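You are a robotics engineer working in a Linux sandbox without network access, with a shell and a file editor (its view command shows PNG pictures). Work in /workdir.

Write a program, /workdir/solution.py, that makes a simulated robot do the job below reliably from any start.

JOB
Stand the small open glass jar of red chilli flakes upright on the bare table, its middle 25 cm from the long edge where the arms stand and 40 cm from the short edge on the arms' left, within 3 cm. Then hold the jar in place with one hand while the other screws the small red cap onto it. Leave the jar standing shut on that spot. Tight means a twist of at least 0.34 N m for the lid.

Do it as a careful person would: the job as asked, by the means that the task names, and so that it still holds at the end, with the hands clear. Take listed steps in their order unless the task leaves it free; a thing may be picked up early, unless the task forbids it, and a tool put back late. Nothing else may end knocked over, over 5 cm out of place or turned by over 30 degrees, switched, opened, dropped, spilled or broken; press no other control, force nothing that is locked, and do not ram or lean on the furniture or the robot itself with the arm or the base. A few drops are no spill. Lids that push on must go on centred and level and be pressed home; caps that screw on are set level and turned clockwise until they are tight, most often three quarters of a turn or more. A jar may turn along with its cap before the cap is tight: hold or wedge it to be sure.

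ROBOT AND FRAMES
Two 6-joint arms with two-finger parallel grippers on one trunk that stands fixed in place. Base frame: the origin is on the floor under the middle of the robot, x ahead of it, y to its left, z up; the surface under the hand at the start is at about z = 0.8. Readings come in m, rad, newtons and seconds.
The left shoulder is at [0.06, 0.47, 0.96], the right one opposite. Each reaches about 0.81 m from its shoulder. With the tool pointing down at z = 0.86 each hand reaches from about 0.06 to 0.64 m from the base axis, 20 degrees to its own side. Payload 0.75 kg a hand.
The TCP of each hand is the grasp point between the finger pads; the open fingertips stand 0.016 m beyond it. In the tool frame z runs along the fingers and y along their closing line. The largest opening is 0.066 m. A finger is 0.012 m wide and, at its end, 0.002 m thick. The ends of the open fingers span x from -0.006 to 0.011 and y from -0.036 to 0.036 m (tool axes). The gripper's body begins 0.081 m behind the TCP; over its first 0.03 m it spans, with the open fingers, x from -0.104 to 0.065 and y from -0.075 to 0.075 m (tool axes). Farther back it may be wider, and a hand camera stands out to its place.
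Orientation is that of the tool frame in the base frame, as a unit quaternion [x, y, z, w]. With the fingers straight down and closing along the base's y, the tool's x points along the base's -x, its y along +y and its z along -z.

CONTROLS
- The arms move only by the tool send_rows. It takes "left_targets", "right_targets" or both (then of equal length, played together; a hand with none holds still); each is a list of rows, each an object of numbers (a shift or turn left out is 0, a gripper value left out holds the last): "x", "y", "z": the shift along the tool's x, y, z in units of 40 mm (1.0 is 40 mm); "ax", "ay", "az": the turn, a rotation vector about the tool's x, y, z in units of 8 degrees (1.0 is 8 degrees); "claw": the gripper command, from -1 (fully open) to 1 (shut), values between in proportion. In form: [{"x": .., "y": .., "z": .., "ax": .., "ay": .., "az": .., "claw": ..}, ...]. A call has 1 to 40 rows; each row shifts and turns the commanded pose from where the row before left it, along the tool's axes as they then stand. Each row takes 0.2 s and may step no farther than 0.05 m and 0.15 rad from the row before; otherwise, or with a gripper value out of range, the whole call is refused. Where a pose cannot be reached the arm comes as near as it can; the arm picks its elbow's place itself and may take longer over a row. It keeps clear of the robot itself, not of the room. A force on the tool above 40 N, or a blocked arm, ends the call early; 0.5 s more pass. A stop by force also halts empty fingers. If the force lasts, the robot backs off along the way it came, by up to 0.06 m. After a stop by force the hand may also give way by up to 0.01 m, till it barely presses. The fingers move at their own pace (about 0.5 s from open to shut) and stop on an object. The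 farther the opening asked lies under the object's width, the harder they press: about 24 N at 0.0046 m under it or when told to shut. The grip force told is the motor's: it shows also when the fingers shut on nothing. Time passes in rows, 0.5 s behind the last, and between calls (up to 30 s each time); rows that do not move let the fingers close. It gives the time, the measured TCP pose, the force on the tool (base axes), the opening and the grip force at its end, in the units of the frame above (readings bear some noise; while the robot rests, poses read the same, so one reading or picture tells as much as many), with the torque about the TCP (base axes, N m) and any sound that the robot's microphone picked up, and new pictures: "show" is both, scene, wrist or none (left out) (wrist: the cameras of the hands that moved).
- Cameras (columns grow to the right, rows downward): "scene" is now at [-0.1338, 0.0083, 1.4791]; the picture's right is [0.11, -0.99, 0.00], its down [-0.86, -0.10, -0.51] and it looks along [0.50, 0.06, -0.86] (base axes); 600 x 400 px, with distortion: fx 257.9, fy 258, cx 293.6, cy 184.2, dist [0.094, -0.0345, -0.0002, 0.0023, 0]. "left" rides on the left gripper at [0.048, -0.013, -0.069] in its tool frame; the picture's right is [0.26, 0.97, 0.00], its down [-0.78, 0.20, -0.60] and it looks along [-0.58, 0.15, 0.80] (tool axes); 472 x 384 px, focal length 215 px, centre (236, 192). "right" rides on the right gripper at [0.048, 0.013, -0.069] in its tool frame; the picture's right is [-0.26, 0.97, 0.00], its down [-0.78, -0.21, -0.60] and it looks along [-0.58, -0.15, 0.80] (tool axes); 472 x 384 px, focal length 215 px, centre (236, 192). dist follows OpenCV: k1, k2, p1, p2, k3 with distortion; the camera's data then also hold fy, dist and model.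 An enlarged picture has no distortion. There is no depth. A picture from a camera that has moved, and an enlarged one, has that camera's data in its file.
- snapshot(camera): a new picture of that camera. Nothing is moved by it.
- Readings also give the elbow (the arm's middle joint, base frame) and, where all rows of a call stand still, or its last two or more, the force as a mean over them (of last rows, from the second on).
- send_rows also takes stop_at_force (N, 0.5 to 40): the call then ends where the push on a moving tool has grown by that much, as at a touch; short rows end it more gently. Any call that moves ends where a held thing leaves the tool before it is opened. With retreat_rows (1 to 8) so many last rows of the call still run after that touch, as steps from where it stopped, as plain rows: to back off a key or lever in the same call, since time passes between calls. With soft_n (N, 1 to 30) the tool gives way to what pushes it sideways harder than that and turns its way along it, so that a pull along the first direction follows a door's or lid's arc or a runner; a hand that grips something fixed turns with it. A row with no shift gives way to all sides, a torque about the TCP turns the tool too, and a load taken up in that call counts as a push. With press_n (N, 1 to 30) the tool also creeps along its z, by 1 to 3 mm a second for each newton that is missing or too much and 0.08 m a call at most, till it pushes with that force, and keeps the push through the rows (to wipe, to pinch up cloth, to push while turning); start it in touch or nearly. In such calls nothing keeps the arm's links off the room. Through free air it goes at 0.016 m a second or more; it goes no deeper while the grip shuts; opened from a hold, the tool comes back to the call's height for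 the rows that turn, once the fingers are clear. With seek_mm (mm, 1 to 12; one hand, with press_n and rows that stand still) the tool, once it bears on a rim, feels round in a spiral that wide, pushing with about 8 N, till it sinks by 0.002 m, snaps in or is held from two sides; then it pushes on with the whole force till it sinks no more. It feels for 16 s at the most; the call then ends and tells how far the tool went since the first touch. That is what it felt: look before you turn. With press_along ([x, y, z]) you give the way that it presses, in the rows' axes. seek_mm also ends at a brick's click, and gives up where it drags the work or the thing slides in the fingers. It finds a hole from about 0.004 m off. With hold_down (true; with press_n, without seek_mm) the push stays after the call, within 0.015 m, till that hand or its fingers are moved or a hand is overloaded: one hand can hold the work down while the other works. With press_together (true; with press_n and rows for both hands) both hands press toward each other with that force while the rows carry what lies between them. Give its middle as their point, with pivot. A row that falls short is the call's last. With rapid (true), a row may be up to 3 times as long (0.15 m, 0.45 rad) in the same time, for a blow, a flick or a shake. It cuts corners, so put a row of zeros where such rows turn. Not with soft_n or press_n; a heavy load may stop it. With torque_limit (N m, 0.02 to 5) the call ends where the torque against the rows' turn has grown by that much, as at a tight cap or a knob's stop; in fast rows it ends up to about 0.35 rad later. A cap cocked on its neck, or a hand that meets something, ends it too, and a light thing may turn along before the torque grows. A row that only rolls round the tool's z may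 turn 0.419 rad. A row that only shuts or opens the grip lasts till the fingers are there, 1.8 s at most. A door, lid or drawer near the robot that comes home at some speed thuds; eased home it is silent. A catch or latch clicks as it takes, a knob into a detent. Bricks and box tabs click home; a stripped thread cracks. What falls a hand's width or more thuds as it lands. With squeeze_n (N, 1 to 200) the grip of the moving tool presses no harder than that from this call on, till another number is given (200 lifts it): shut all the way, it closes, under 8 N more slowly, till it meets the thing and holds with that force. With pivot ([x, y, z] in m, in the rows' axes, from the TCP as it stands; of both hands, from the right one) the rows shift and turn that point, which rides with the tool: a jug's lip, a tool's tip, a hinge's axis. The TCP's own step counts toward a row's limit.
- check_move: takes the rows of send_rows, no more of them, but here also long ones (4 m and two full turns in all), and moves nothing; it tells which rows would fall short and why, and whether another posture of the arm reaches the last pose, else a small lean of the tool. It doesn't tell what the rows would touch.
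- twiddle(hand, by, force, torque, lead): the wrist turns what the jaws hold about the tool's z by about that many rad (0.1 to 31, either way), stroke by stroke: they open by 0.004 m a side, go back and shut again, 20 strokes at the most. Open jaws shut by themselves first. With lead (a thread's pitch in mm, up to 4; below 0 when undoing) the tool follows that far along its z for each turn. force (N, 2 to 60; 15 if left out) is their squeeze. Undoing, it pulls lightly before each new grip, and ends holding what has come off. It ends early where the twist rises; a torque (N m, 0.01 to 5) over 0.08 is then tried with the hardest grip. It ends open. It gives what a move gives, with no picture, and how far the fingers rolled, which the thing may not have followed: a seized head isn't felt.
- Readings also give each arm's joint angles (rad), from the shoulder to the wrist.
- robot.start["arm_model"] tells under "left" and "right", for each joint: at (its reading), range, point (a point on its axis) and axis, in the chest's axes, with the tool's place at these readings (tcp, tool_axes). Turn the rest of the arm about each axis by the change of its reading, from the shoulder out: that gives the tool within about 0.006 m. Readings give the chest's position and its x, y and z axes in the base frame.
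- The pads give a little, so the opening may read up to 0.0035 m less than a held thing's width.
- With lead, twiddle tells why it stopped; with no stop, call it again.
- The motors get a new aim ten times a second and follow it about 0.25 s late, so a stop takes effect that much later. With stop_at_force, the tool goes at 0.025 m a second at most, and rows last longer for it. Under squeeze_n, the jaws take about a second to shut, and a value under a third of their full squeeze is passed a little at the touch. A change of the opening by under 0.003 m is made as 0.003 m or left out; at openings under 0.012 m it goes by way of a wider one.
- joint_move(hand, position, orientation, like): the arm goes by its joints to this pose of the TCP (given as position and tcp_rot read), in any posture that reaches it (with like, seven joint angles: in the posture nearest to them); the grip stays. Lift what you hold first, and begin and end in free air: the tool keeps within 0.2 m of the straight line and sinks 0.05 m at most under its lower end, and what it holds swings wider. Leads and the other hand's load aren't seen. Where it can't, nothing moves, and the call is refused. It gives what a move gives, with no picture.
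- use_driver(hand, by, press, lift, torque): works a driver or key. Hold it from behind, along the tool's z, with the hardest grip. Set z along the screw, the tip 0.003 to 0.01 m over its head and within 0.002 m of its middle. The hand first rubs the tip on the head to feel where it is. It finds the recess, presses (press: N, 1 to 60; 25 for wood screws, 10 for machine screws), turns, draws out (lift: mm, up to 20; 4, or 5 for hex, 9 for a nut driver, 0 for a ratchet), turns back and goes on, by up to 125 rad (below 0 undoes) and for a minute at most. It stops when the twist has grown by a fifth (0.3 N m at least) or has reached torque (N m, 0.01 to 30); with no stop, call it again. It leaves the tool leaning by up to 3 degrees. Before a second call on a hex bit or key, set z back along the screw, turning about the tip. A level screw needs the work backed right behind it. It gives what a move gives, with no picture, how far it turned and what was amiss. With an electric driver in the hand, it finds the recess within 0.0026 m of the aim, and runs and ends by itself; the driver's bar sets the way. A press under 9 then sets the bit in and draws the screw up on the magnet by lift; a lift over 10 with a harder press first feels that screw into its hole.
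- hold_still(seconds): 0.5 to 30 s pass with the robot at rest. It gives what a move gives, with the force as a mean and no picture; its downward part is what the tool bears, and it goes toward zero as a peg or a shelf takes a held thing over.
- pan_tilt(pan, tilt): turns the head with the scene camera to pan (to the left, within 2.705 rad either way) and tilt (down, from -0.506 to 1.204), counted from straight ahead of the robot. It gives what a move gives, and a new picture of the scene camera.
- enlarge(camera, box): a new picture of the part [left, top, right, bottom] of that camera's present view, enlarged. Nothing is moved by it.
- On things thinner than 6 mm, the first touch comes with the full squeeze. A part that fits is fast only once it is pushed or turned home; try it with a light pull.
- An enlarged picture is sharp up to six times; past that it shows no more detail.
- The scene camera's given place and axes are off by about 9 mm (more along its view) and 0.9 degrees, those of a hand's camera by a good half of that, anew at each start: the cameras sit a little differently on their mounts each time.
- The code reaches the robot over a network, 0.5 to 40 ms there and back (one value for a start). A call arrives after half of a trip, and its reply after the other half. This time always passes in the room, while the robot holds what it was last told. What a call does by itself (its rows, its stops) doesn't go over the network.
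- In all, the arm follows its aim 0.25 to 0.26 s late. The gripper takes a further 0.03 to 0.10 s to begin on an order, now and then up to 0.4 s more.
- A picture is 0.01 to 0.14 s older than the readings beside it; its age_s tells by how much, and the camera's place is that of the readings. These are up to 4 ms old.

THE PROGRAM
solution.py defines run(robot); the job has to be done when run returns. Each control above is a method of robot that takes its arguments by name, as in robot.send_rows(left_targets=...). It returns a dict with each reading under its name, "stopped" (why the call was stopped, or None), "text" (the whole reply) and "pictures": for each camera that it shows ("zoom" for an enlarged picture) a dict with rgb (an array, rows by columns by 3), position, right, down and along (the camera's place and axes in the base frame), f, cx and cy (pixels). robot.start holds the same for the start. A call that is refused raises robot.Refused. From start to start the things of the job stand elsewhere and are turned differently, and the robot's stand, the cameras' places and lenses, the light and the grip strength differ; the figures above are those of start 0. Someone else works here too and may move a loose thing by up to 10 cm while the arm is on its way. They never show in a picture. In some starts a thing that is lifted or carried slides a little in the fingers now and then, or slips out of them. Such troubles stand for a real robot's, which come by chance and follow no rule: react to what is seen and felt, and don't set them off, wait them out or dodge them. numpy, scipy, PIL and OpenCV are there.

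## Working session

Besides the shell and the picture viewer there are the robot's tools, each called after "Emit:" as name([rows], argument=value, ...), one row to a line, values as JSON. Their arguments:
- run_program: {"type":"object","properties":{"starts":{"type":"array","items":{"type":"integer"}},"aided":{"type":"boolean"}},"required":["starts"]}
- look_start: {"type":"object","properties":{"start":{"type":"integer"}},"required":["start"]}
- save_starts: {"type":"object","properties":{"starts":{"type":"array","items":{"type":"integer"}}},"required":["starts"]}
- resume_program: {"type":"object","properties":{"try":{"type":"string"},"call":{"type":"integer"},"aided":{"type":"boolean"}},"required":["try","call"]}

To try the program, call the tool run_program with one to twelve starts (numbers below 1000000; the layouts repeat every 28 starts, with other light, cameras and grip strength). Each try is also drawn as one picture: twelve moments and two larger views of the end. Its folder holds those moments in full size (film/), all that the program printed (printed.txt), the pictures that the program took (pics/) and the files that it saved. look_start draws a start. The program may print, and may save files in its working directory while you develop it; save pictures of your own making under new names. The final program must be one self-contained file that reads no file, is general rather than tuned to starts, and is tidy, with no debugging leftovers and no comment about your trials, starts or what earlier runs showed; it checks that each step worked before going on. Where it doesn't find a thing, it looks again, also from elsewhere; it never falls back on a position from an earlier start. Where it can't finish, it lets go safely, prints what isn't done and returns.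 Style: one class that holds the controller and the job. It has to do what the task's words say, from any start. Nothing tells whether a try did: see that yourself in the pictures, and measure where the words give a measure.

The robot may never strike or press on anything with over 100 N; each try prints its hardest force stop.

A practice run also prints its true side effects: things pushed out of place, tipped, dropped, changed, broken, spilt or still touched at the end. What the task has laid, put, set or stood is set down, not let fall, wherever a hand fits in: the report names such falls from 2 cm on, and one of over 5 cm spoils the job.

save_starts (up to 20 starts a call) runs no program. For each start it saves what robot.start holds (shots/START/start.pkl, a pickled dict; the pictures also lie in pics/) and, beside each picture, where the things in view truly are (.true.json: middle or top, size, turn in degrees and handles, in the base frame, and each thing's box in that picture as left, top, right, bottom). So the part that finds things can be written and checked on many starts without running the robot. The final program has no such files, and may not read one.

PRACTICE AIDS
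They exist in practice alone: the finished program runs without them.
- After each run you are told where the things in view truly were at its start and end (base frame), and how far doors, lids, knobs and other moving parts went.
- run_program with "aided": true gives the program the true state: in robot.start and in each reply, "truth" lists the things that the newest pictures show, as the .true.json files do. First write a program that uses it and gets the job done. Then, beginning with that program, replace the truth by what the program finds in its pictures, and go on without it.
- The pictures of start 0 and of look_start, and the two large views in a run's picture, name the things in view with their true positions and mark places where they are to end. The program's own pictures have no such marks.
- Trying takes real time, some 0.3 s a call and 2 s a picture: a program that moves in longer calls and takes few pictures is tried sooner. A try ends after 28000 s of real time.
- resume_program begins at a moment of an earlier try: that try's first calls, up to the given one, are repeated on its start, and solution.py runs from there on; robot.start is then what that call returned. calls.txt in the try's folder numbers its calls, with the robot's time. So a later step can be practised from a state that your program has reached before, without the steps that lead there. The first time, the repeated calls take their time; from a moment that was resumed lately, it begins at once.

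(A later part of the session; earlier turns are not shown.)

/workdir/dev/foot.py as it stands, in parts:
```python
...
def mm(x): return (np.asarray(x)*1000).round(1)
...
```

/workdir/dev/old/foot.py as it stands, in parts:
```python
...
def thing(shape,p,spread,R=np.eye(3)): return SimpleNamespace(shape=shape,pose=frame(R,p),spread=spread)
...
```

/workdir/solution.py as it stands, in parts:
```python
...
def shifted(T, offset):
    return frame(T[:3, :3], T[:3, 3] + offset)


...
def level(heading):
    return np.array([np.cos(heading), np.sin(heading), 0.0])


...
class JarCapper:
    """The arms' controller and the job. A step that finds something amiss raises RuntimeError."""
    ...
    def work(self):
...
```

Emit:
run_program(starts=[1000,1001,1002,1003,1004,1005,1006,1007,1008,1009,1010,1011], aided=false)

```text
start 1000: the program ran to its end; ended at 242 s after 190 calls; force stops 0; side effects: none; picture: runs/033_start1000/film.png
truly, at the start (base frame, m): spice jar middle [0.39, -0.219, 0.858], turned -90.0 degrees; plank table top [0.77, -0.39, 0.8], turned -90.0 degrees; lid middle [0.35, 0.07, 0.809], turned -90.0 degrees; cereal bowl middle [0.39, -0.219, 0.834], turned -90.0 degrees; onion piece middle [0.64, -0.281, 0.82], turned 49.0 degrees; onion piece middle [0.646, -0.308, 0.822], turned -90.0 degrees; onion piece middle [0.66, -0.277, 0.82], turned -90.0 degrees; onion piece middle [0.658, -0.259, 0.82], turned 47.0 degrees; onion piece middle [0.663, -0.381, 0.822], turned -90.0 degrees
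truly, at the end (base frame, m): spice jar middle [0.463, 0.133, 0.85], turned -77.0 degrees; plank table top [0.77, -0.39, 0.8], turned -90.0 degrees; cereal bowl middle [0.39, -0.219, 0.834], turned -90.0 degrees; lid middle [0.463, 0.133, 0.895], turned 14.0 degrees; kitchen scale middle [0.61, 0.395, 0.809], turned -90.0 degrees
truly, parts that move: kitchen scale tare button slides from 0 (shut) to 2 (open) mm: -0 at the start, -0 to -0 on the way, -0 at the end
The jar stands shut on its spot.

start 1001: the program ran to its end; ended at 319 s after 242 calls; force stops 0; side effects: none; picture: runs/033_start1001/film.png
truly, at the start (base frame, m): spice jar middle [0.44, -0.066, 0.858], turned -90.0 degrees; plank table top [0.82, -0.39, 0.8], turned -90.0 degrees; cereal bowl middle [0.44, -0.066, 0.834], turned -90.0 degrees; lid middle [0.4, 0.07, 0.809], turned -90.0 degrees; kitchen scale tare button middle [0.574, 0.34, 0.819], slid to -0.0 (shut 0.0, open 0.002); kitchen scale middle [0.66, 0.395, 0.809], turned -90.0 degrees; onion piece middle [0.69, -0.281, 0.82], turned 49.0 degrees
truly, at the end (base frame, m): spice jar middle [0.495, 0.148, 0.85], turned -73.0 degrees; lid middle [0.495, 0.148, 0.895], turned -66.0 degrees; kitchen scale tare button middle [0.574, 0.34, 0.819], slid to -0.0 (shut 0.0, open 0.002)
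truly, parts that move: kitchen scale tare button slides from 0 (shut) to 2 (open) mm: -0 at the start, -0 to -0 on the way, -0 at the end
Setback: the cap has slid in the fingers.
Setback: the cap has slid in the fingers.
The jar stands shut on its spot.

start 1002: the program ran to its end; ended at 316 s after 264 calls; force stops 0; side effects: none; picture: runs/033_start1002/film.png
truly, at the start (base frame, m): spice jar middle [0.39, -0.277, 0.858], turned -90.0 degrees; plank table top [0.77, -0.39, 0.8], turned -90.0 degrees; cereal bowl middle [0.39, -0.277, 0.834], turned -90.0 degrees; lid middle [0.35, 0.07, 0.809], turned -90.0 degrees; onion piece middle [0.64, -0.282, 0.82], turned 49.0 degrees; onion piece middle [0.646, -0.308, 0.822], turned -90.0 degrees; onion piece middle [0.665, -0.338, 0.83], turned -87.0 degrees; onion piece middle [0.659, -0.277, 0.82], turned -90.0 degrees; onion piece middle [0.663, -0.381, 0.822], turned -90.0 degrees; onion piece middle [0.658, -0.259, 0.82], turned 47.0 degrees; onion piece middle [0.69, -0.361, 0.832], turned -91.0 degrees; onion piece middle [0.681, -0.256, 0.82], turned -149.0 degrees; onion piece middle [0.686, -0.24, 0.82], turned -33.0 degrees; onion piece middle [0.709, -0.326, 0.836], turned -92.0 degrees; onion piece middle [0.71, -0.344, 0.836], turned -92.0 degrees; onion piece middle [0.699, -0.264, 0.823], turned -90.0 degrees
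truly, at the end (base frame, m): spice jar middle [0.459, 0.131, 0.85], turned -61.0 degrees; plank table top [0.77, -0.39, 0.8], turned -90.0 degrees; cereal bowl middle [0.39, -0.277, 0.834], turned -90.0 degrees; kitchen scale tare button middle [0.524, 0.34, 0.819], slid to -0.0 (shut 0.0, open 0.002); lid middle [0.459, 0.131, 0.895], turned -1.0 degrees; kitchen scale middle [0.61, 0.395, 0.809], turned -90.0 degrees
truly, parts that move: kitchen scale tare button slides from 0 (shut) to 2 (open) mm: -0 at the start, -0 to -0 on the way, -0 at the end
Setback: the jar has slid in the fingers.
Setback: the jar has slid in the fingers.
The jar stands shut on its spot.

start 1003: the program ran to its end; ended at 246 s after 195 calls; force stops 0; side effects: none; picture: runs/033_start1003/film.png
truly, at the start (base frame, m): spice jar middle [0.39, -0.294, 0.858], turned -90.0 degrees; plank table top [0.77, -0.44, 0.8], turned -90.0 degrees; lid middle [0.35, 0.02, 0.809], turned -90.0 degrees; cereal bowl middle [0.39, -0.294, 0.834], turned -90.0 degrees; onion piece middle [0.646, -0.358, 0.822], turned -90.0 degrees; onion piece middle [0.64, -0.332, 0.82], turned 49.0 degrees; onion piece middle [0.663, -0.431, 0.822], turned -90.0 degrees; onion piece middle [0.659, -0.327, 0.82], turned -90.0 degrees; onion piece middle [0.658, -0.309, 0.82], turned 47.0 degrees; onion piece middle [0.69, -0.411, 0.832], turned -91.0 degrees; onion piece middle [0.709, -0.376, 0.836], turned -92.0 degrees; onion piece middle [0.681, -0.306, 0.82], turned -149.0 degrees; onion piece middle [0.71, -0.394, 0.836], turned -92.0 degrees
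truly, at the end (base frame, m): spice jar middle [0.451, 0.088, 0.85], turned -63.0 degrees; plank table top [0.77, -0.44, 0.8], turned -90.0 degrees; cereal bowl middle [0.39, -0.294, 0.834], turned -90.0 degrees; kitchen scale tare button middle [0.524, 0.29, 0.819], slid to -0.0 (shut 0.0, open 0.002); lid middle [0.451, 0.088, 0.895], turned -1.0 degrees; kitchen scale middle [0.61, 0.345, 0.809], turned -90.0 degrees
truly, parts that move: kitchen scale tare button slides from 0 (shut) to 2 (open) mm: -0 at the start, -0 to -0 on the way, -0 at the end
The jar stands shut on its spot.

start 1004: the program ran to its end; ended at 247 s after 200 calls; force stops 0; side effects: none; picture: runs/033_start1004/film.png
truly, at the start (base frame, m): spice jar middle [0.455, -0.16, 0.858], turned -90.0 degrees; lid middle [0.35, 0.02, 0.809], turned -90.0 degrees; cereal bowl middle [0.455, -0.16, 0.834], turned -90.0 degrees; kitchen scale tare button middle [0.524, 0.29, 0.819], slid to -0.0 (shut 0.0, open 0.002); kitchen scale middle [0.61, 0.345, 0.809], turned -90.0 degrees
truly, at the end (base frame, m): spice jar middle [0.454, 0.093, 0.85], turned -77.0 degrees; plank table top [0.77, -0.44, 0.8], turned -90.0 degrees; kitchen scale tare button middle [0.524, 0.29, 0.819], slid to -0.0 (shut 0.0, open 0.002); cereal bowl middle [0.455, -0.16, 0.834], turned -90.0 degrees
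truly, parts that move: kitchen scale tare button slides from 0 (shut) to 2 (open) mm: -0 at the start, -0 to -0 on the way, -0 at the end
The jar stands shut on its spot.

start 1005: the program ran to its end; ended at 253 s after 201 calls; force stops 0; side effects: none; picture: runs/033_start1005/film.png
truly, at the start (base frame, m): spice jar middle [0.39, -0.258, 0.858], turned -90.0 degrees; plank table top [0.77, -0.39, 0.8], turned -90.0 degrees; lid middle [0.35, 0.07, 0.809], turned -90.0 degrees; cereal bowl middle [0.39, -0.258, 0.834], turned -90.0 degrees
truly, at the end (base frame, m): spice jar middle [0.462, 0.132, 0.85], turned -68.0 degrees; plank table top [0.77, -0.39, 0.8], turned -90.0 degrees; cereal bowl middle [0.39, -0.258, 0.834], turned -90.0 degrees; kitchen scale tare button middle [0.524, 0.34, 0.819], slid to -0.0 (shut 0.0, open 0.002); lid middle [0.462, 0.132, 0.895], turned 0.0 degrees
truly, parts that move: kitchen scale tare button slides from 0 (shut) to 2 (open) mm: -0 at the start, -0 to -0 on the way, -0 at the end
The jar stands shut on its spot.

start 1006: the program ran to its end; ended at 290 s after 237 calls; force stops 0; side effects: none; picture: runs/033_start1006/film.png
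truly, at the start (base frame, m): spice jar middle [0.44, -0.291, 0.858], turned -90.0 degrees; plank table top [0.82, -0.39, 0.8], turned -90.0 degrees; lid middle [0.4, 0.07, 0.809], turned -90.0 degrees; cereal bowl middle [0.44, -0.291, 0.834], turned -90.0 degrees
truly, at the end (base frame, m): spice jar middle [0.497, 0.134, 0.85], turned -58.0 degrees; cereal bowl middle [0.44, -0.291, 0.834], turned -90.0 degrees; kitchen scale tare button middle [0.574, 0.34, 0.819], slid to -0.0 (shut 0.0, open 0.002); lid middle [0.497, 0.134, 0.895], turned -1.0 degrees
truly, parts that move: kitchen scale tare button slides from 0 (shut) to 2 (open) mm: -0 at the start, -0 to -0 on the way, -0 at the end
Setback: the jar has slid in the fingers.
The jar stands shut on its spot.

start 1007: the program ran to its end; ended at 257 s after 213 calls; force stops 0; side effects: none; picture: runs/033_start1007/film.png
truly, at the start (base frame, m): spice jar middle [0.39, -0.119, 0.858], turned -90.0 degrees; plank table top [0.77, -0.44, 0.8], turned -90.0 degrees; lid middle [0.35, 0.02, 0.809], turned -90.0 degrees; cereal bowl middle [0.39, -0.119, 0.834], turned -90.0 degrees; kitchen scale middle [0.61, 0.345, 0.809], turned -90.0 degrees
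truly, at the end (base frame, m): spice jar middle [0.458, 0.093, 0.85], turned -78.0 degrees; plank table top [0.77, -0.44, 0.8], turned -90.0 degrees; kitchen scale tare button middle [0.524, 0.29, 0.819], slid to -0.0 (shut 0.0, open 0.002); lid middle [0.458, 0.093, 0.895], turned -71.0 degrees
truly, parts that move: kitchen scale tare button slides from 0 (shut) to 2 (open) mm: -0 at the start, -0 to -0 on the way, -0 at the end
The jar stands shut on its spot.

start 1008: the program ran to its end; ended at 246 s after 196 calls; force stops 0; side effects: none; picture: runs/033_start1008/film.png
truly, at the start (base frame, m): spice jar middle [0.39, -0.19, 0.858], turned -90.0 degrees; plank table top [0.77, -0.39, 0.8], turned -90.0 degrees; lid middle [0.35, 0.07, 0.809], turned -90.0 degrees; cereal bowl middle [0.39, -0.19, 0.834], turned -90.0 degrees
truly, at the end (base frame, m): spice jar middle [0.46, 0.13, 0.85], turned -75.0 degrees; plank table top [0.77, -0.39, 0.8], turned -90.0 degrees; cereal bowl middle [0.39, -0.19, 0.834], turned -90.0 degrees; lid middle [0.46, 0.13, 0.895], turned 14.0 degrees; kitchen scale middle [0.61, 0.395, 0.809], turned -90.0 degrees
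truly, parts that move: kitchen scale tare button slides from 0 (shut) to 2 (open) mm: -0 at the start, -0 to -0 on the way, -0 at the end
The jar stands shut on its spot.

start 1009: the program ran to its end; ended at 236 s after 183 calls; force stops 0; side effects: none; picture: runs/033_start1009/film.png
truly, at the start (base frame, m): spice jar middle [0.39, -0.162, 0.858], turned -90.0 degrees; cereal bowl middle [0.39, -0.162, 0.834], turned -90.0 degrees; lid middle [0.35, 0.07, 0.809], turned -90.0 degrees; onion piece middle [0.64, -0.281, 0.82], turned 49.0 degrees; onion piece middle [0.658, -0.259, 0.82], turned 47.0 degrees; onion piece middle [0.646, -0.308, 0.822], turned -90.0 degrees; onion piece middle [0.66, -0.277, 0.82], turned -90.0 degrees; onion piece middle [0.681, -0.255, 0.82], turned -149.0 degrees; onion piece middle [0.671, -0.325, 0.829], turned -89.0 degrees; onion piece middle [0.706, -0.249, 0.821], turned -90.0 degrees; onion piece middle [0.703, -0.301, 0.833], turned -84.0 degrees; onion piece middle [0.663, -0.381, 0.822], turned -90.0 degrees; onion piece middle [0.715, -0.267, 0.83], turned -86.0 degrees; onion piece middle [0.69, -0.361, 0.832], turned -91.0 degrees; onion piece middle [0.709, -0.326, 0.836], turned -92.0 degrees; onion piece middle [0.71, -0.344, 0.836], turned -92.0 degrees
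truly, at the end (base frame, m): spice jar middle [0.463, 0.131, 0.85], turned -87.0 degrees; plank table top [0.77, -0.39, 0.8], turned -90.0 degrees; lid middle [0.463, 0.131, 0.895], turned 12.0 degrees; cereal bowl middle [0.39, -0.162, 0.834], turned -90.0 degrees; kitchen scale middle [0.61, 0.395, 0.809], turned -90.0 degrees
truly, parts that move: kitchen scale tare button slides from 0 (shut) to 2 (open) mm: -0 at the start, -0 to -0 on the way, -0 at the end
The jar stands shut on its spot.

start 1010: the program ran to its end; ended at 248 s after 195 calls; force stops 0; side effects: none; picture: runs/033_start1010/film.png
truly, at the start (base frame, m): spice jar middle [0.39, -0.223, 0.858], turned -90.0 degrees; plank table top [0.77, -0.39, 0.8], turned -90.0 degrees; lid middle [0.35, 0.07, 0.809], turned -90.0 degrees; cereal bowl middle [0.39, -0.223, 0.834], turned -90.0 degrees; kitchen scale tare button middle [0.524, 0.34, 0.819], slid to -0.0 (shut 0.0, open 0.002)
truly, at the end (base frame, m): spice jar middle [0.464, 0.123, 0.85], turned -69.0 degrees; plank table top [0.77, -0.39, 0.8], turned -90.0 degrees; cereal bowl middle [0.39, -0.223, 0.834], turned -90.0 degrees; kitchen scale tare button middle [0.524, 0.34, 0.819], slid to -0.0 (shut 0.0, open 0.002); lid middle [0.464, 0.123, 0.895], turned 1.0 degrees; kitchen scale middle [0.61, 0.395, 0.809], turned -90.0 degrees
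truly, parts that move: kitchen scale tare button slides from 0 (shut) to 2 (open) mm: -0 at the start, -0 to -0 on the way, -0 at the end
The jar stands shut on its spot.

start 1011: the program ran to its end; ended at 265 s after 217 calls; force stops 0; side effects: none; picture: runs/033_start1011/film.png
truly, at the start (base frame, m): spice jar middle [0.388, -0.16, 0.858], turned -90.0 degrees; lid middle [0.4, 0.02, 0.809], turned -90.0 degrees; cereal bowl middle [0.388, -0.16, 0.834], turned -90.0 degrees; kitchen scale tare button middle [0.574, 0.29, 0.819], slid to -0.0 (shut 0.0, open 0.002); kitchen scale middle [0.66, 0.345, 0.809], turned -90.0 degrees
truly, at the end (base frame, m): spice jar middle [0.504, 0.093, 0.85], turned -83.0 degrees; plank table top [0.82, -0.44, 0.8], turned -90.0 degrees; cereal bowl middle [0.388, -0.16, 0.834], turned -90.0 degrees; kitchen scale tare button middle [0.574, 0.29, 0.819], slid to -0.0 (shut 0.0, open 0.002)
truly, parts that move: kitchen scale tare button slides from 0 (shut) to 2 (open) mm: -0 at the start, -0 to -0 on the way, -0 at the end
The jar stands shut on its spot.
```

View /workdir/runs/033_start1004/film.png

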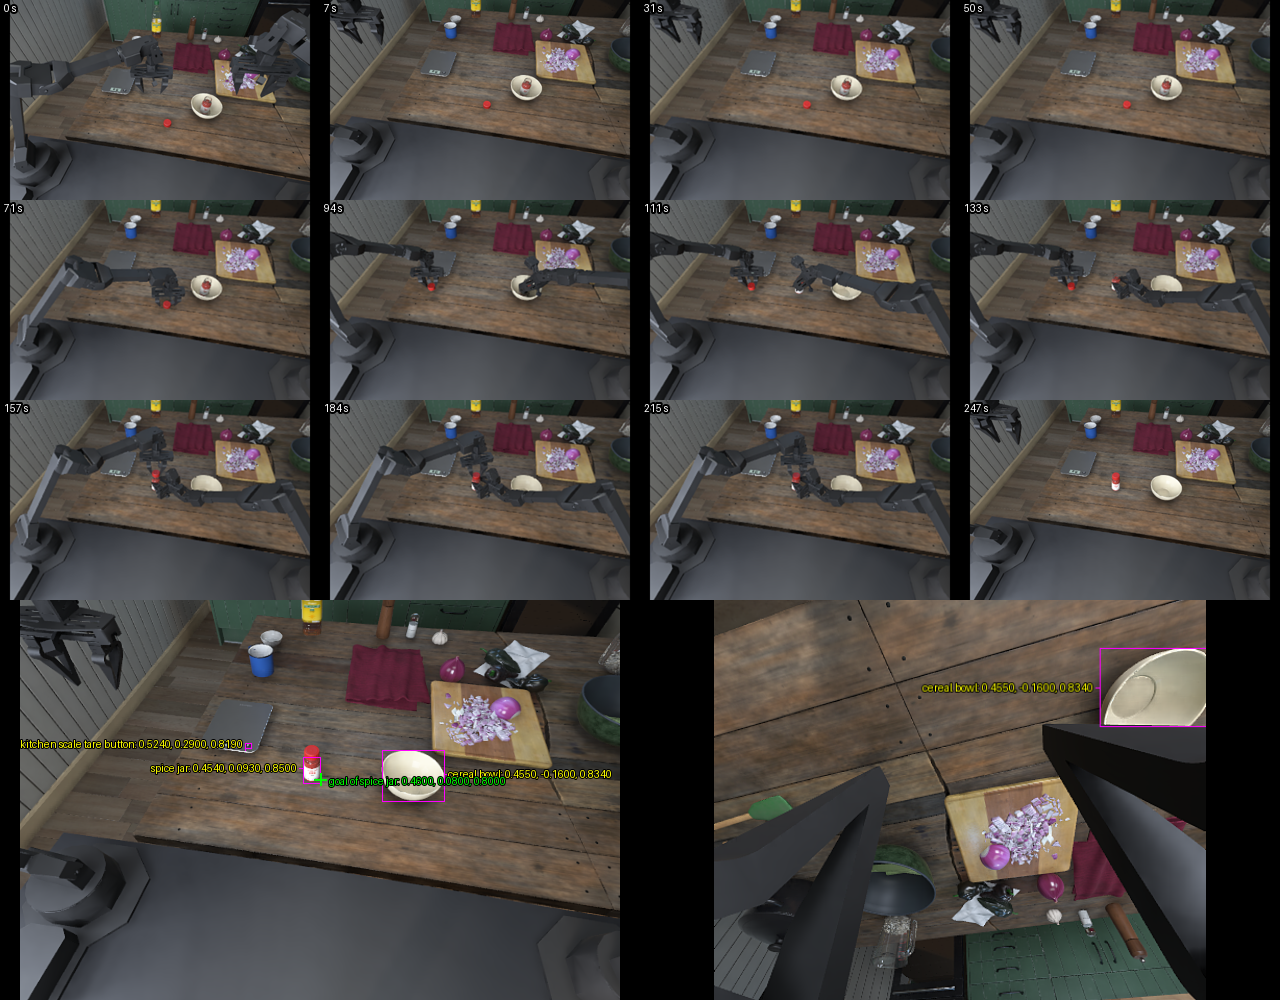

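View /workdir/runs/033_start1011/film.png

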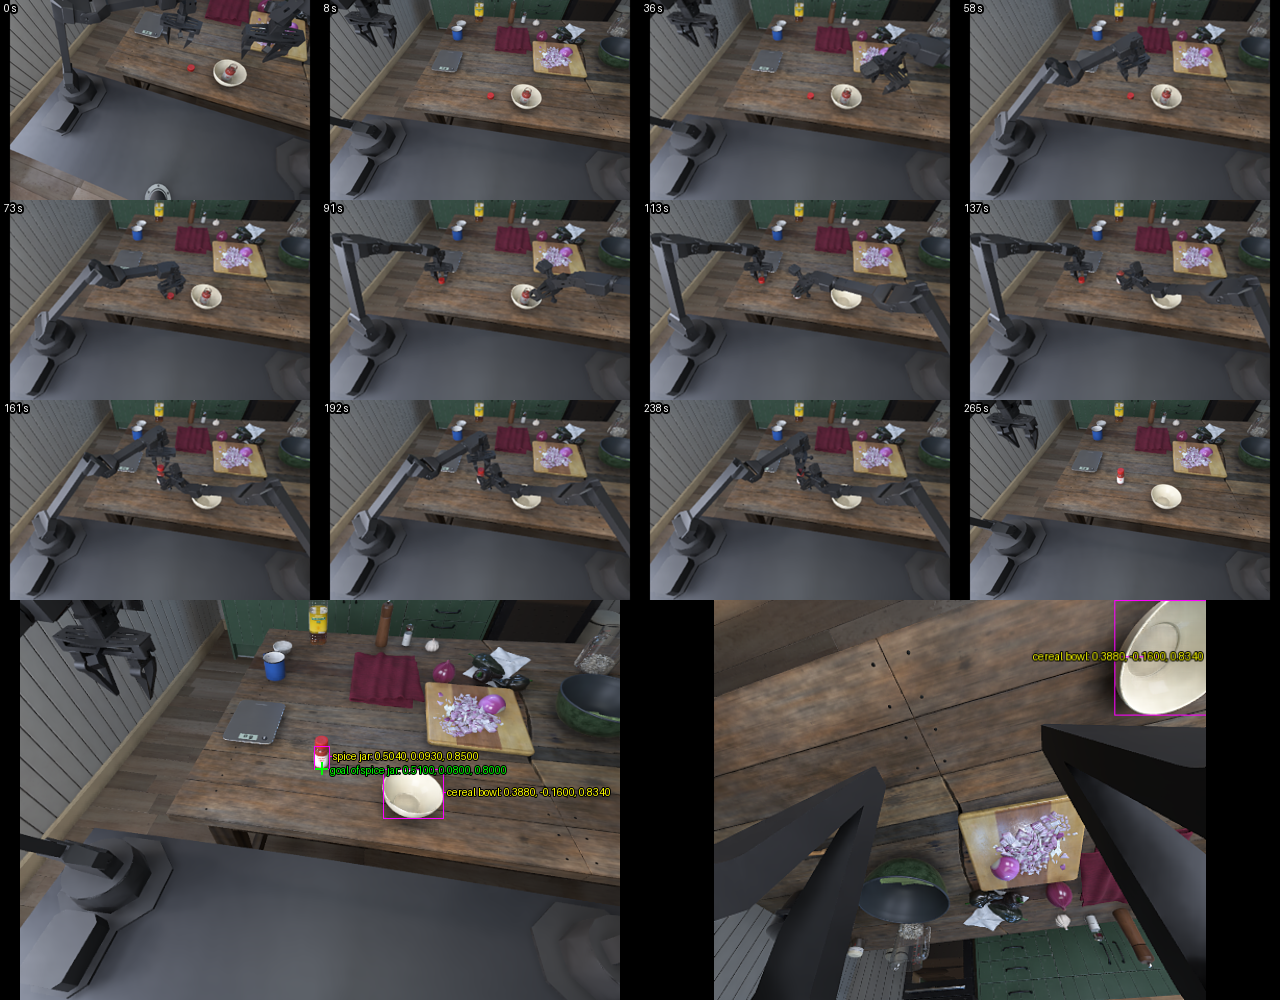

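View /workdir/runs/033_start1001/film.png

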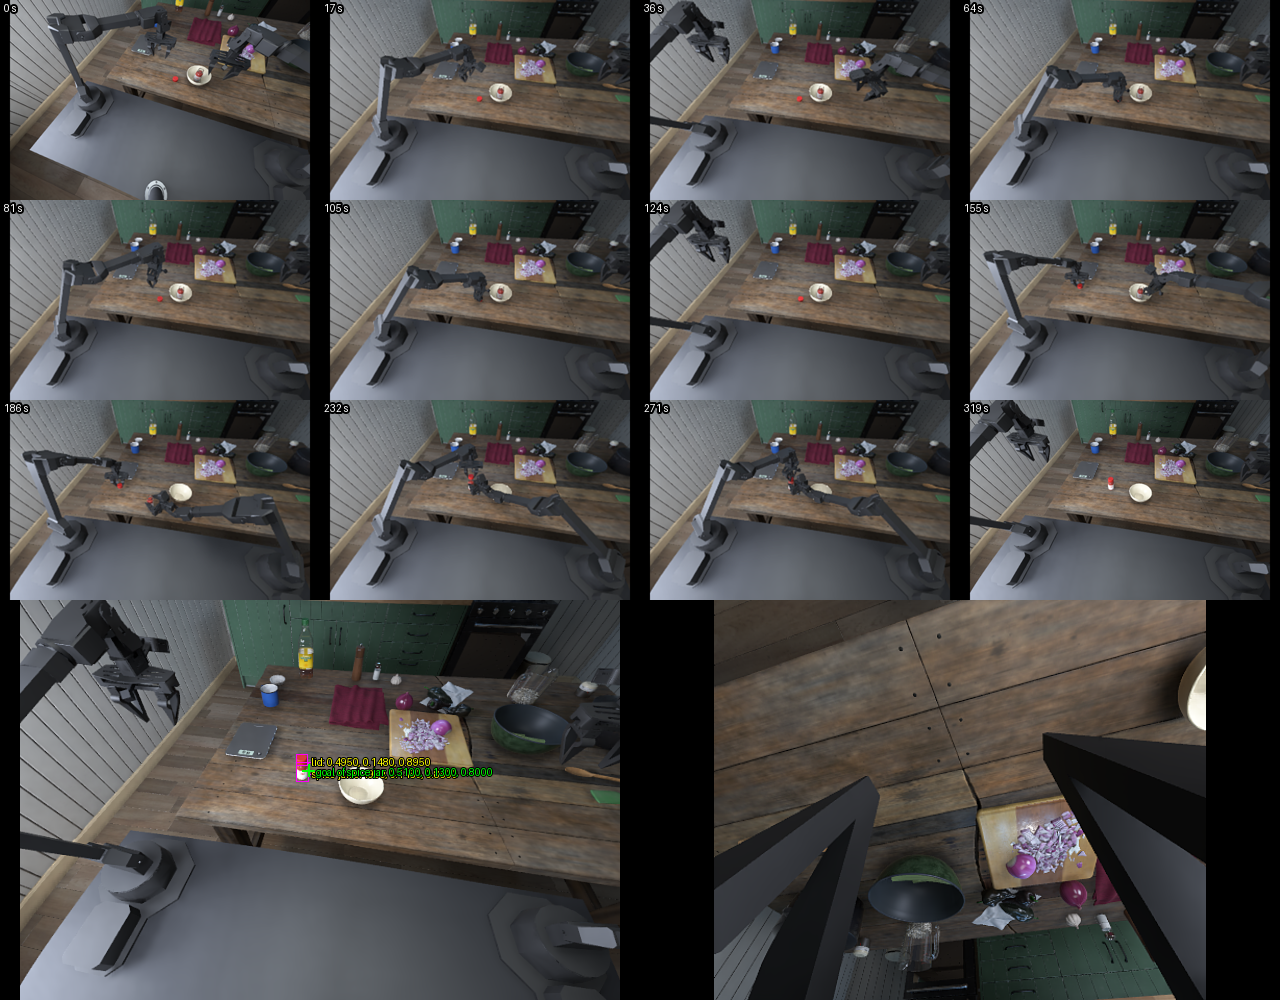

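```bash
cd /workdir; ls runs/033_start1001; ls runs/033_start1001/film; tail -30 runs/033_start1001/calls.txt | cut -c1-260; cat dev/tw.py
```

```text
calls.txt
film
film.png
pics
printed.txt
solution.py
00_0s.png
01_17s.png
02_36s.png
03_64s.png
04_81s.png
05_105s.png
06_124s.png
07_155s.png
08_186s.png
09_232s.png
10_271s.png
11_319s.png
213 285.3 s send_rows
214 286.4 s send_rows
215 287.5 s send_rows
216 288.6 s send_rows
217 289.8 s send_rows
218 290.9 s send_rows
219 291.6 s send_rows
220 292.5 s send_rows
221 293.9 s send_rows
222 297.0 s send_rows
223 297.7 s send_rows
224 297.7 s enlarge
225 299.4 s send_rows
226 300.1 s send_rows
227 300.9 s send_rows
228 300.9 s enlarge
229 302.1 s send_rows
230 303.4 s send_rows
231 305.1 s send_rows
232 306.7 s send_rows
233 311.0 s send_rows
234 311.7 s joint_move
235 312.6 s send_rows
236 313.6 s joint_move
237 314.6 s joint_move
238 317.6 s joint_move
239 318.3 s joint_move
240 318.3 s enlarge
241 318.4 s enlarge
242 318.6 s enlarge
import pickle,glob,numpy as np,re,sys
for d in sorted(glob.glob('/workdir/runs/%s_*'%sys.argv[1])):
    T=open(d+'/out.txt').read();L=pickle.load(open(d+'/log.pkl','rb'))
    if '== screw_cap' not in T: continue
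    sc=T.split('== screw_cap')[1].split('== regroup')[0]
    rows=re.findall(r'drive #(\d+) l.*tw (\S+) rMz (\S+) gap (\S+)',sc)
    fr=[float(r[1]) for r in rows if float(r[3])>42]
    held=[r for r in rows if float(r[3])<42];out=[];y0=None
    free=np.median([[float(r[1]),float(r[2])] for r in held[:8]],0)
    for c,tw,mz,g in held[-6:]:
        t={x['name']:x for x in L[int(c)][2].get('truth') or []}
        if 'lid' in t and 'spice jar' in t:
            a=np.array([t['spice jar']['yaw'],t['lid']['yaw']-t['spice jar']['yaw']]);y0=a if y0 is None else y0;e=((y0-a+180)%360-180)
            if float(tw)>0.17 or out: out.append('%s/%s j%d c%d'%(tw[1:],mz[2:],e[0],e[1]))
    print(d.split('runs/')[1].replace('start',''),'back %.2f free %.2f %.2f gf %s'%(np.mean(fr),*free,L[int(held[-1][0])][2]['right_grasp_force']),'|',' | '.join(out))
```

```bash
cd /workdir; python3 - <<'EOF'
import glob,cv2,numpy as np
tiles=[]
for d in sorted(glob.glob('runs/033_*')):
    f=sorted(glob.glob(d+'/pics/*zoom*.png'))[-1]
    im=cv2.imread(f);h,w=im.shape[:2]
    c=im[:, w//2-h//3:w//2+h//3]
    c=cv2.resize(c,(240,360),interpolation=cv2.INTER_CUBIC)
    cv2.putText(c,d[-4:],(4,18),0,0.6,(0,255,255),2)
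    tiles.append(c)
cv2.imwrite('dev/final033.png',np.vstack([np.hstack(tiles[:6]),np.hstack(tiles[6:])]))
EOF
for d in runs/033_*; do cmp $d/solution.py solution.py; done; cat runs/033_*/printed.txt | sort | uniq -c
```

```text
      2 Setback: the cap has slid in the fingers.
      3 Setback: the jar has slid in the fingers.
     12 The jar stands shut on its spot.
```

View /workdir/dev/final033.png

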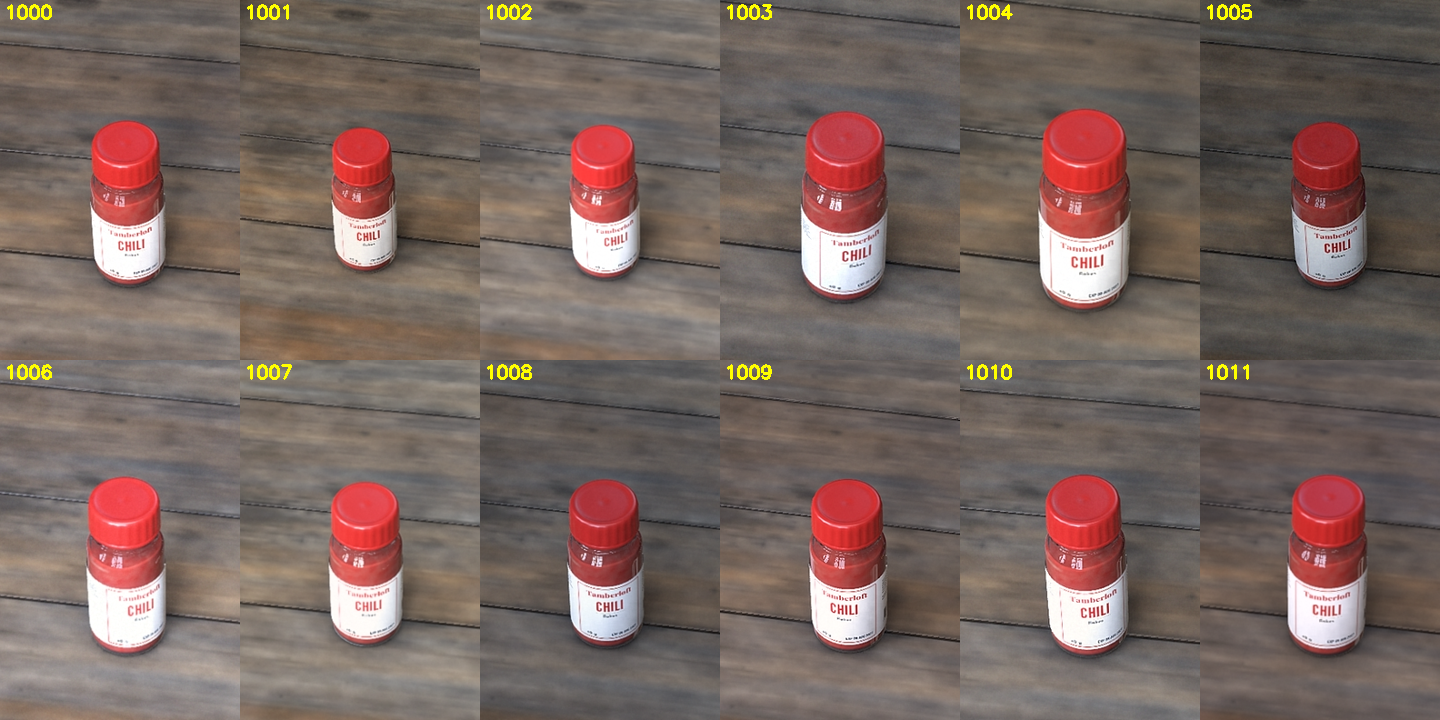

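```bash
cd /workdir; cp solution.py dev/old/final_033.py; cat dev/mk.sh; cat dev/foot.py; ls dev; ls runs | cut -c1-3 | uniq -c | tail -14
```

```text
cat dev/main.py dev/foot.py ${1:+dev/$1.py} > solution.py


import pickle,sys,time,traceback,functools
np.set_printoptions(precision=4,suppress=True,linewidth=200)
NAMES={'jar':'spice jar','cap':'lid'}
class Spy:
    def __init__(s,r): s.r=r;s.start=r.start;s.Refused=r.Refused;s.log=[('start',{},r.start)];s.gaps={}
    def __getattr__(s,n):
        def f(**k):
            try: o=getattr(s.r,n)(**k)
            except s.r.Refused as e:
                print('REFUSED',n,e);raise
            s.log.append((n,k,o))
            ex=[x for x in o['text'].split('\n') if not x.startswith(('left_','right_','left joints allow','right joints allow','chest','head','time','truth','stops so far'))] if n not in('enlarge','snapshot') else []
            if ex: print('   !#%d'%(len(s.log)-1),n,' | '.join(ex)[:400])
            return o
        return f
    def truth(s,name):
        for n,k,o in s.log[::-1]:
            for th in o.get('truth') or []:
                if th['name']==name: return th
def mm(x): return (np.asarray(x)*1000).round(1)
def dg(x): return np.degrees(x).round(1)
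def small(v): return SimpleNamespace(**{**v.__dict__,'rgb':v.rgb.astype(np.uint8)})
_locate,_fit=locate,fit
J=None;LAST=[]
def fit(views,guesses,*a):
    r=_fit(views,guesses,*a);LAST.append(r[1]);return r
def locate(view,thing,starts,spread):
    starts=list(starts);LAST.clear();p,best=_locate(view,thing,starts,spread)
    if len(starts)==6 and spread is STANDING:
        print('      nearby %.2f'%best,'' if p is None else mm(apart(p[:3,3],thing.pose[:3,3])));return p,best
    t=J.robot.truth(NAMES[thing.name]);s='  locate #%d %s shares %s'%(len(J.robot.log)-1,thing.name,np.sort(np.ravel(LAST))[::-1][:3].round(2))
    if p is not None:
        s+=' foot %s tilt %s'%(mm(p[:3,3]),dg(p[:2,2]))
        if t: s+=' -truth %s (tilt %s)'%(mm(place(p,thing.height/2*UP)-t['centre']),t['tilt'])
        l=np.linalg.inv(J.tool(thing.hand))@p
        if np.linalg.norm(l[:3,3])<0.12: s+=' tcp-foot %s gap %s'%(mm(J.tool(thing.hand)[:3,3]-p[:3,3]),mm(J.state[thing.hand+'_finger_gap']))
    print(s);J.mark('locate',name=thing.name,view=small(view),starts=starts,spread=spread,pose=p);return p,best
class Dev(JarCapper):
    def __init__(s,r): s.marks=[];s.drives=[];super().__init__(r)
    def mark(s,tag,**k):
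        s.marks.append(dict(tag=tag,call=len(s.robot.log)-1,q={h:s.joints(h) for h in HANDS},tool={h:s.tool(h) for h in HANDS},gap={h:s.state[h+'_finger_gap'] for h in HANDS},
            truth={n:s.robot.truth(n) for n in('spice jar','lid','cereal bowl')},**k))
    def look(s,hand):
        p0=s.camera(hand);n=len(s.sightings);v=super().look(hand);g=pose_gap(v.pose,p0)
        print('  look #%d'%(len(s.robot.log)-1),hand,len(s.sightings[-1].pairs[0]) if len(s.sightings)>n else 'unplaced','change',mm(g[:3]),dg(g[3:]),'play',dg(s.sightings[-1].play) if len(s.sightings)>n else '');return v
    def drive(s,hand,target,*a,**k):
        q0=s.joints(hand);a0=s.aim[hand].copy();ok=super().drive(hand,target,*a,**k);g=pose_gap(s.tool(hand,target),s.tool(hand))
        print('    drive #%d'%(len(s.robot.log)-1),hand[0],s.robot.log[-1][0][:4],'at',mm(s.tool(hand)[:3,3]),'miss',mm(g[:3]),dg(np.linalg.norm(g[3:])),'F',s.state[hand+'_wrist_force'],'tw %.2f'%s.twist() if hand=='left' else '', 'rMz %.2f'%s.state['right_torque'][2],'gap',mm(s.state[hand+'_finger_gap']),'el %.2f'%s.joints(hand)[2],'t',s.state['time'])
        s.drives.append(dict(hand=hand,q0=q0,aim0=a0,target=target.copy(),aim=s.aim[hand].copy(),q=s.joints(hand),ok=ok,call=len(s.robot.log)-1,F=s.state[hand+'_wrist_force'],M=s.state[hand+'_torque']));return ok
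    def hand_views(s,*h):
        s.views=super().hand_views(*h);return s.views
    def zoom(s,*a):
        s.zoomed=super().zoom(*a);return s.zoomed
    def gauge(s,*a,**k):
        LAST.clear();d=None
        try: d=super().gauge(*a,**k);return d
        finally:
            tj,tl=s.robot.truth('spice jar'),s.robot.truth('lid')
            print('  gauge #%d'%(len(s.robot.log)-1),'off',None if d is None else mm(d),'tilts',dg(s.jar.pose[:2,2]),dg(s.cap.pose[:2,2]),np.round(max(LAST,key=sum),2) if LAST else '','held' if s.cap.grasp is not None else 'free',*(('| truth',mm(np.array(tl['centre'])-tj['centre']-[0,0,0.059]),tj['tilt'],tl['tilt'],'yaw',tj['yaw'],tl['yaw']) if tj and tl else ()))
            s.mark('gauge',views=[small(v) for v in s.views+[s.zoomed]],jar=s.jar.pose,cap=s.cap.pose,offset=d,held=s.cap.grasp is not None,tight=s.tight)
def stage(name):
    f=getattr(JarCapper,name)
    def g(s,*a,**k):
        print('==',name,*[x.name for x in a if hasattr(x,'name')],'#%d'%(len(s.robot.log)-1),'t',s.state['time'])
        if name in KEEP:
            d={k:v for k,v in s.__dict__.items() if k not in('robot','marks','drives','views','zoomed','table','state')}
            pickle.dump(d,open('at_%d.pkl'%(len(s.robot.log)-1),'wb'))
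        r=f(s,*a,**k)
        if name=='prepare': print('  goal',mm(s.goal),'errors',dg(s.errors[7:13]),dg(s.errors[19:25]),mm(s.errors[6]))
        if name=='choose_spot': print('  spot',mm(s.spot),'bowl',s.bowl,'room',mm(s.room(s.jar_pose(s.spot,HOLD_HEIGHT,HOLD_PITCH))))
        return r
    setattr(Dev,name,g)
KEEP=('take_cap','stand_jar','bring_cap','seat_cap','screw_cap','regroup')
for n in KEEP+('prepare','choose_spot','search','fetch_jar','shift_jar','hold_jar','set_down','shut','regrip_cap','let_cap_settle','feel_for_neck','lift_cap_off','reach_for_cap','let_go'): stage(n)
def script(j,spy): j.work()
RESUME=None
def run(robot):
    global J
    spy=Spy(robot);f=open('out.txt','w');so=sys.stdout;sys.stdout=f
    if RESUME:
        J=j=Dev.__new__(Dev);j.__dict__.update(pickle.load(open('/workdir/runs/%s/at_%d.pkl'%RESUME,'rb')));j.robot=spy;j.state=robot.start;j.marks=[];j.drives=[]
        j.table=pickle.load(open('/workdir/runs/%s/state.pkl'%RESUME[0],'rb'))['table'];j.table.rgb=j.table.rgb.astype(np.float32);j.table.pose=j.scene_camera()
    else: J=j=Dev(spy)
    try: script(j,spy)
    except Exception: traceback.print_exc(file=f);print('EXC',repr(sys.exc_info()[1]),file=so)
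    finally:
        sys.stdout=so;f.close()
        print(*[l.strip() for l in open('out.txt') if l.startswith(('Setback','The jar','Not done'))])
        d={k:v for k,v in j.__dict__.items() if k not in('robot','views','zoomed')}
        if d.get('table') is not None: d['table']=SimpleNamespace(**{**d['table'].__dict__,'rgb':d['table'].rgb.astype(np.float16)})
        pickle.dump(d,open('state.pkl','wb'))
        pickle.dump([(n,k,{a:b for a,b in o.items() if a!='pictures'}) for n,k,o in spy.log],open('log.pkl','wb'))
base.py
core.py
ed.py
final033.png
fit0.py
foot.py
fric.py
kin.py
ld.py
loc.py
loc0.py
m.png
m0.png
m18.png
m27.png
m9.png
main.py
mk.sh
mont.py
o.png
old
ortho.py
s1.py
s10.py
s11.py
s12.py
s13.py
s2.py
s3.py
s4.py
s5.py
s6.py
s7.py
s8.py
s9.py
seat.py
summ.py
t.py
tr.py
tw.py
v.py
vis.py
      2 020
      4 021
      8 022
      8 023
     12 024
     12 025
      1 026
     12 027
      1 028
      1 029
      1 030
      1 031
     12 032
     12 033
```

```bash
cd /workdir; cat > dev/s14.py <<'EOF'

def script(j,spy):
    rng=np.random.default_rng(int(abs(spy.start['left_position'][0]*1e4+spy.start['right_position'][1]*1e7)))
    done=set();cf=JarCapper.confirm;ci=JarCapper.close_in
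    def close_in(thing,gp,offsets,within):
        if thing.name not in done:
            done.add(thing.name)
            d=rng.choice([0.02,0.035,0.05,0.07,0.1])*level(rng.uniform(0,6.28))
            thing.pose=shifted(thing.pose,d)
            if thing.name=='jar' and rng.random()<0.5: j.bowl=j.bowl+d
            print('Setback(fake): %s moved by'%thing.name,mm(d))
        return ci(j,thing,gp,offsets,within)
    j.close_in=close_in
    j.work()
EOF
sh dev/mk.sh s14; python3 -c "import ast;ast.parse(open('solution.py').read())"
```

```text
(no output)
```

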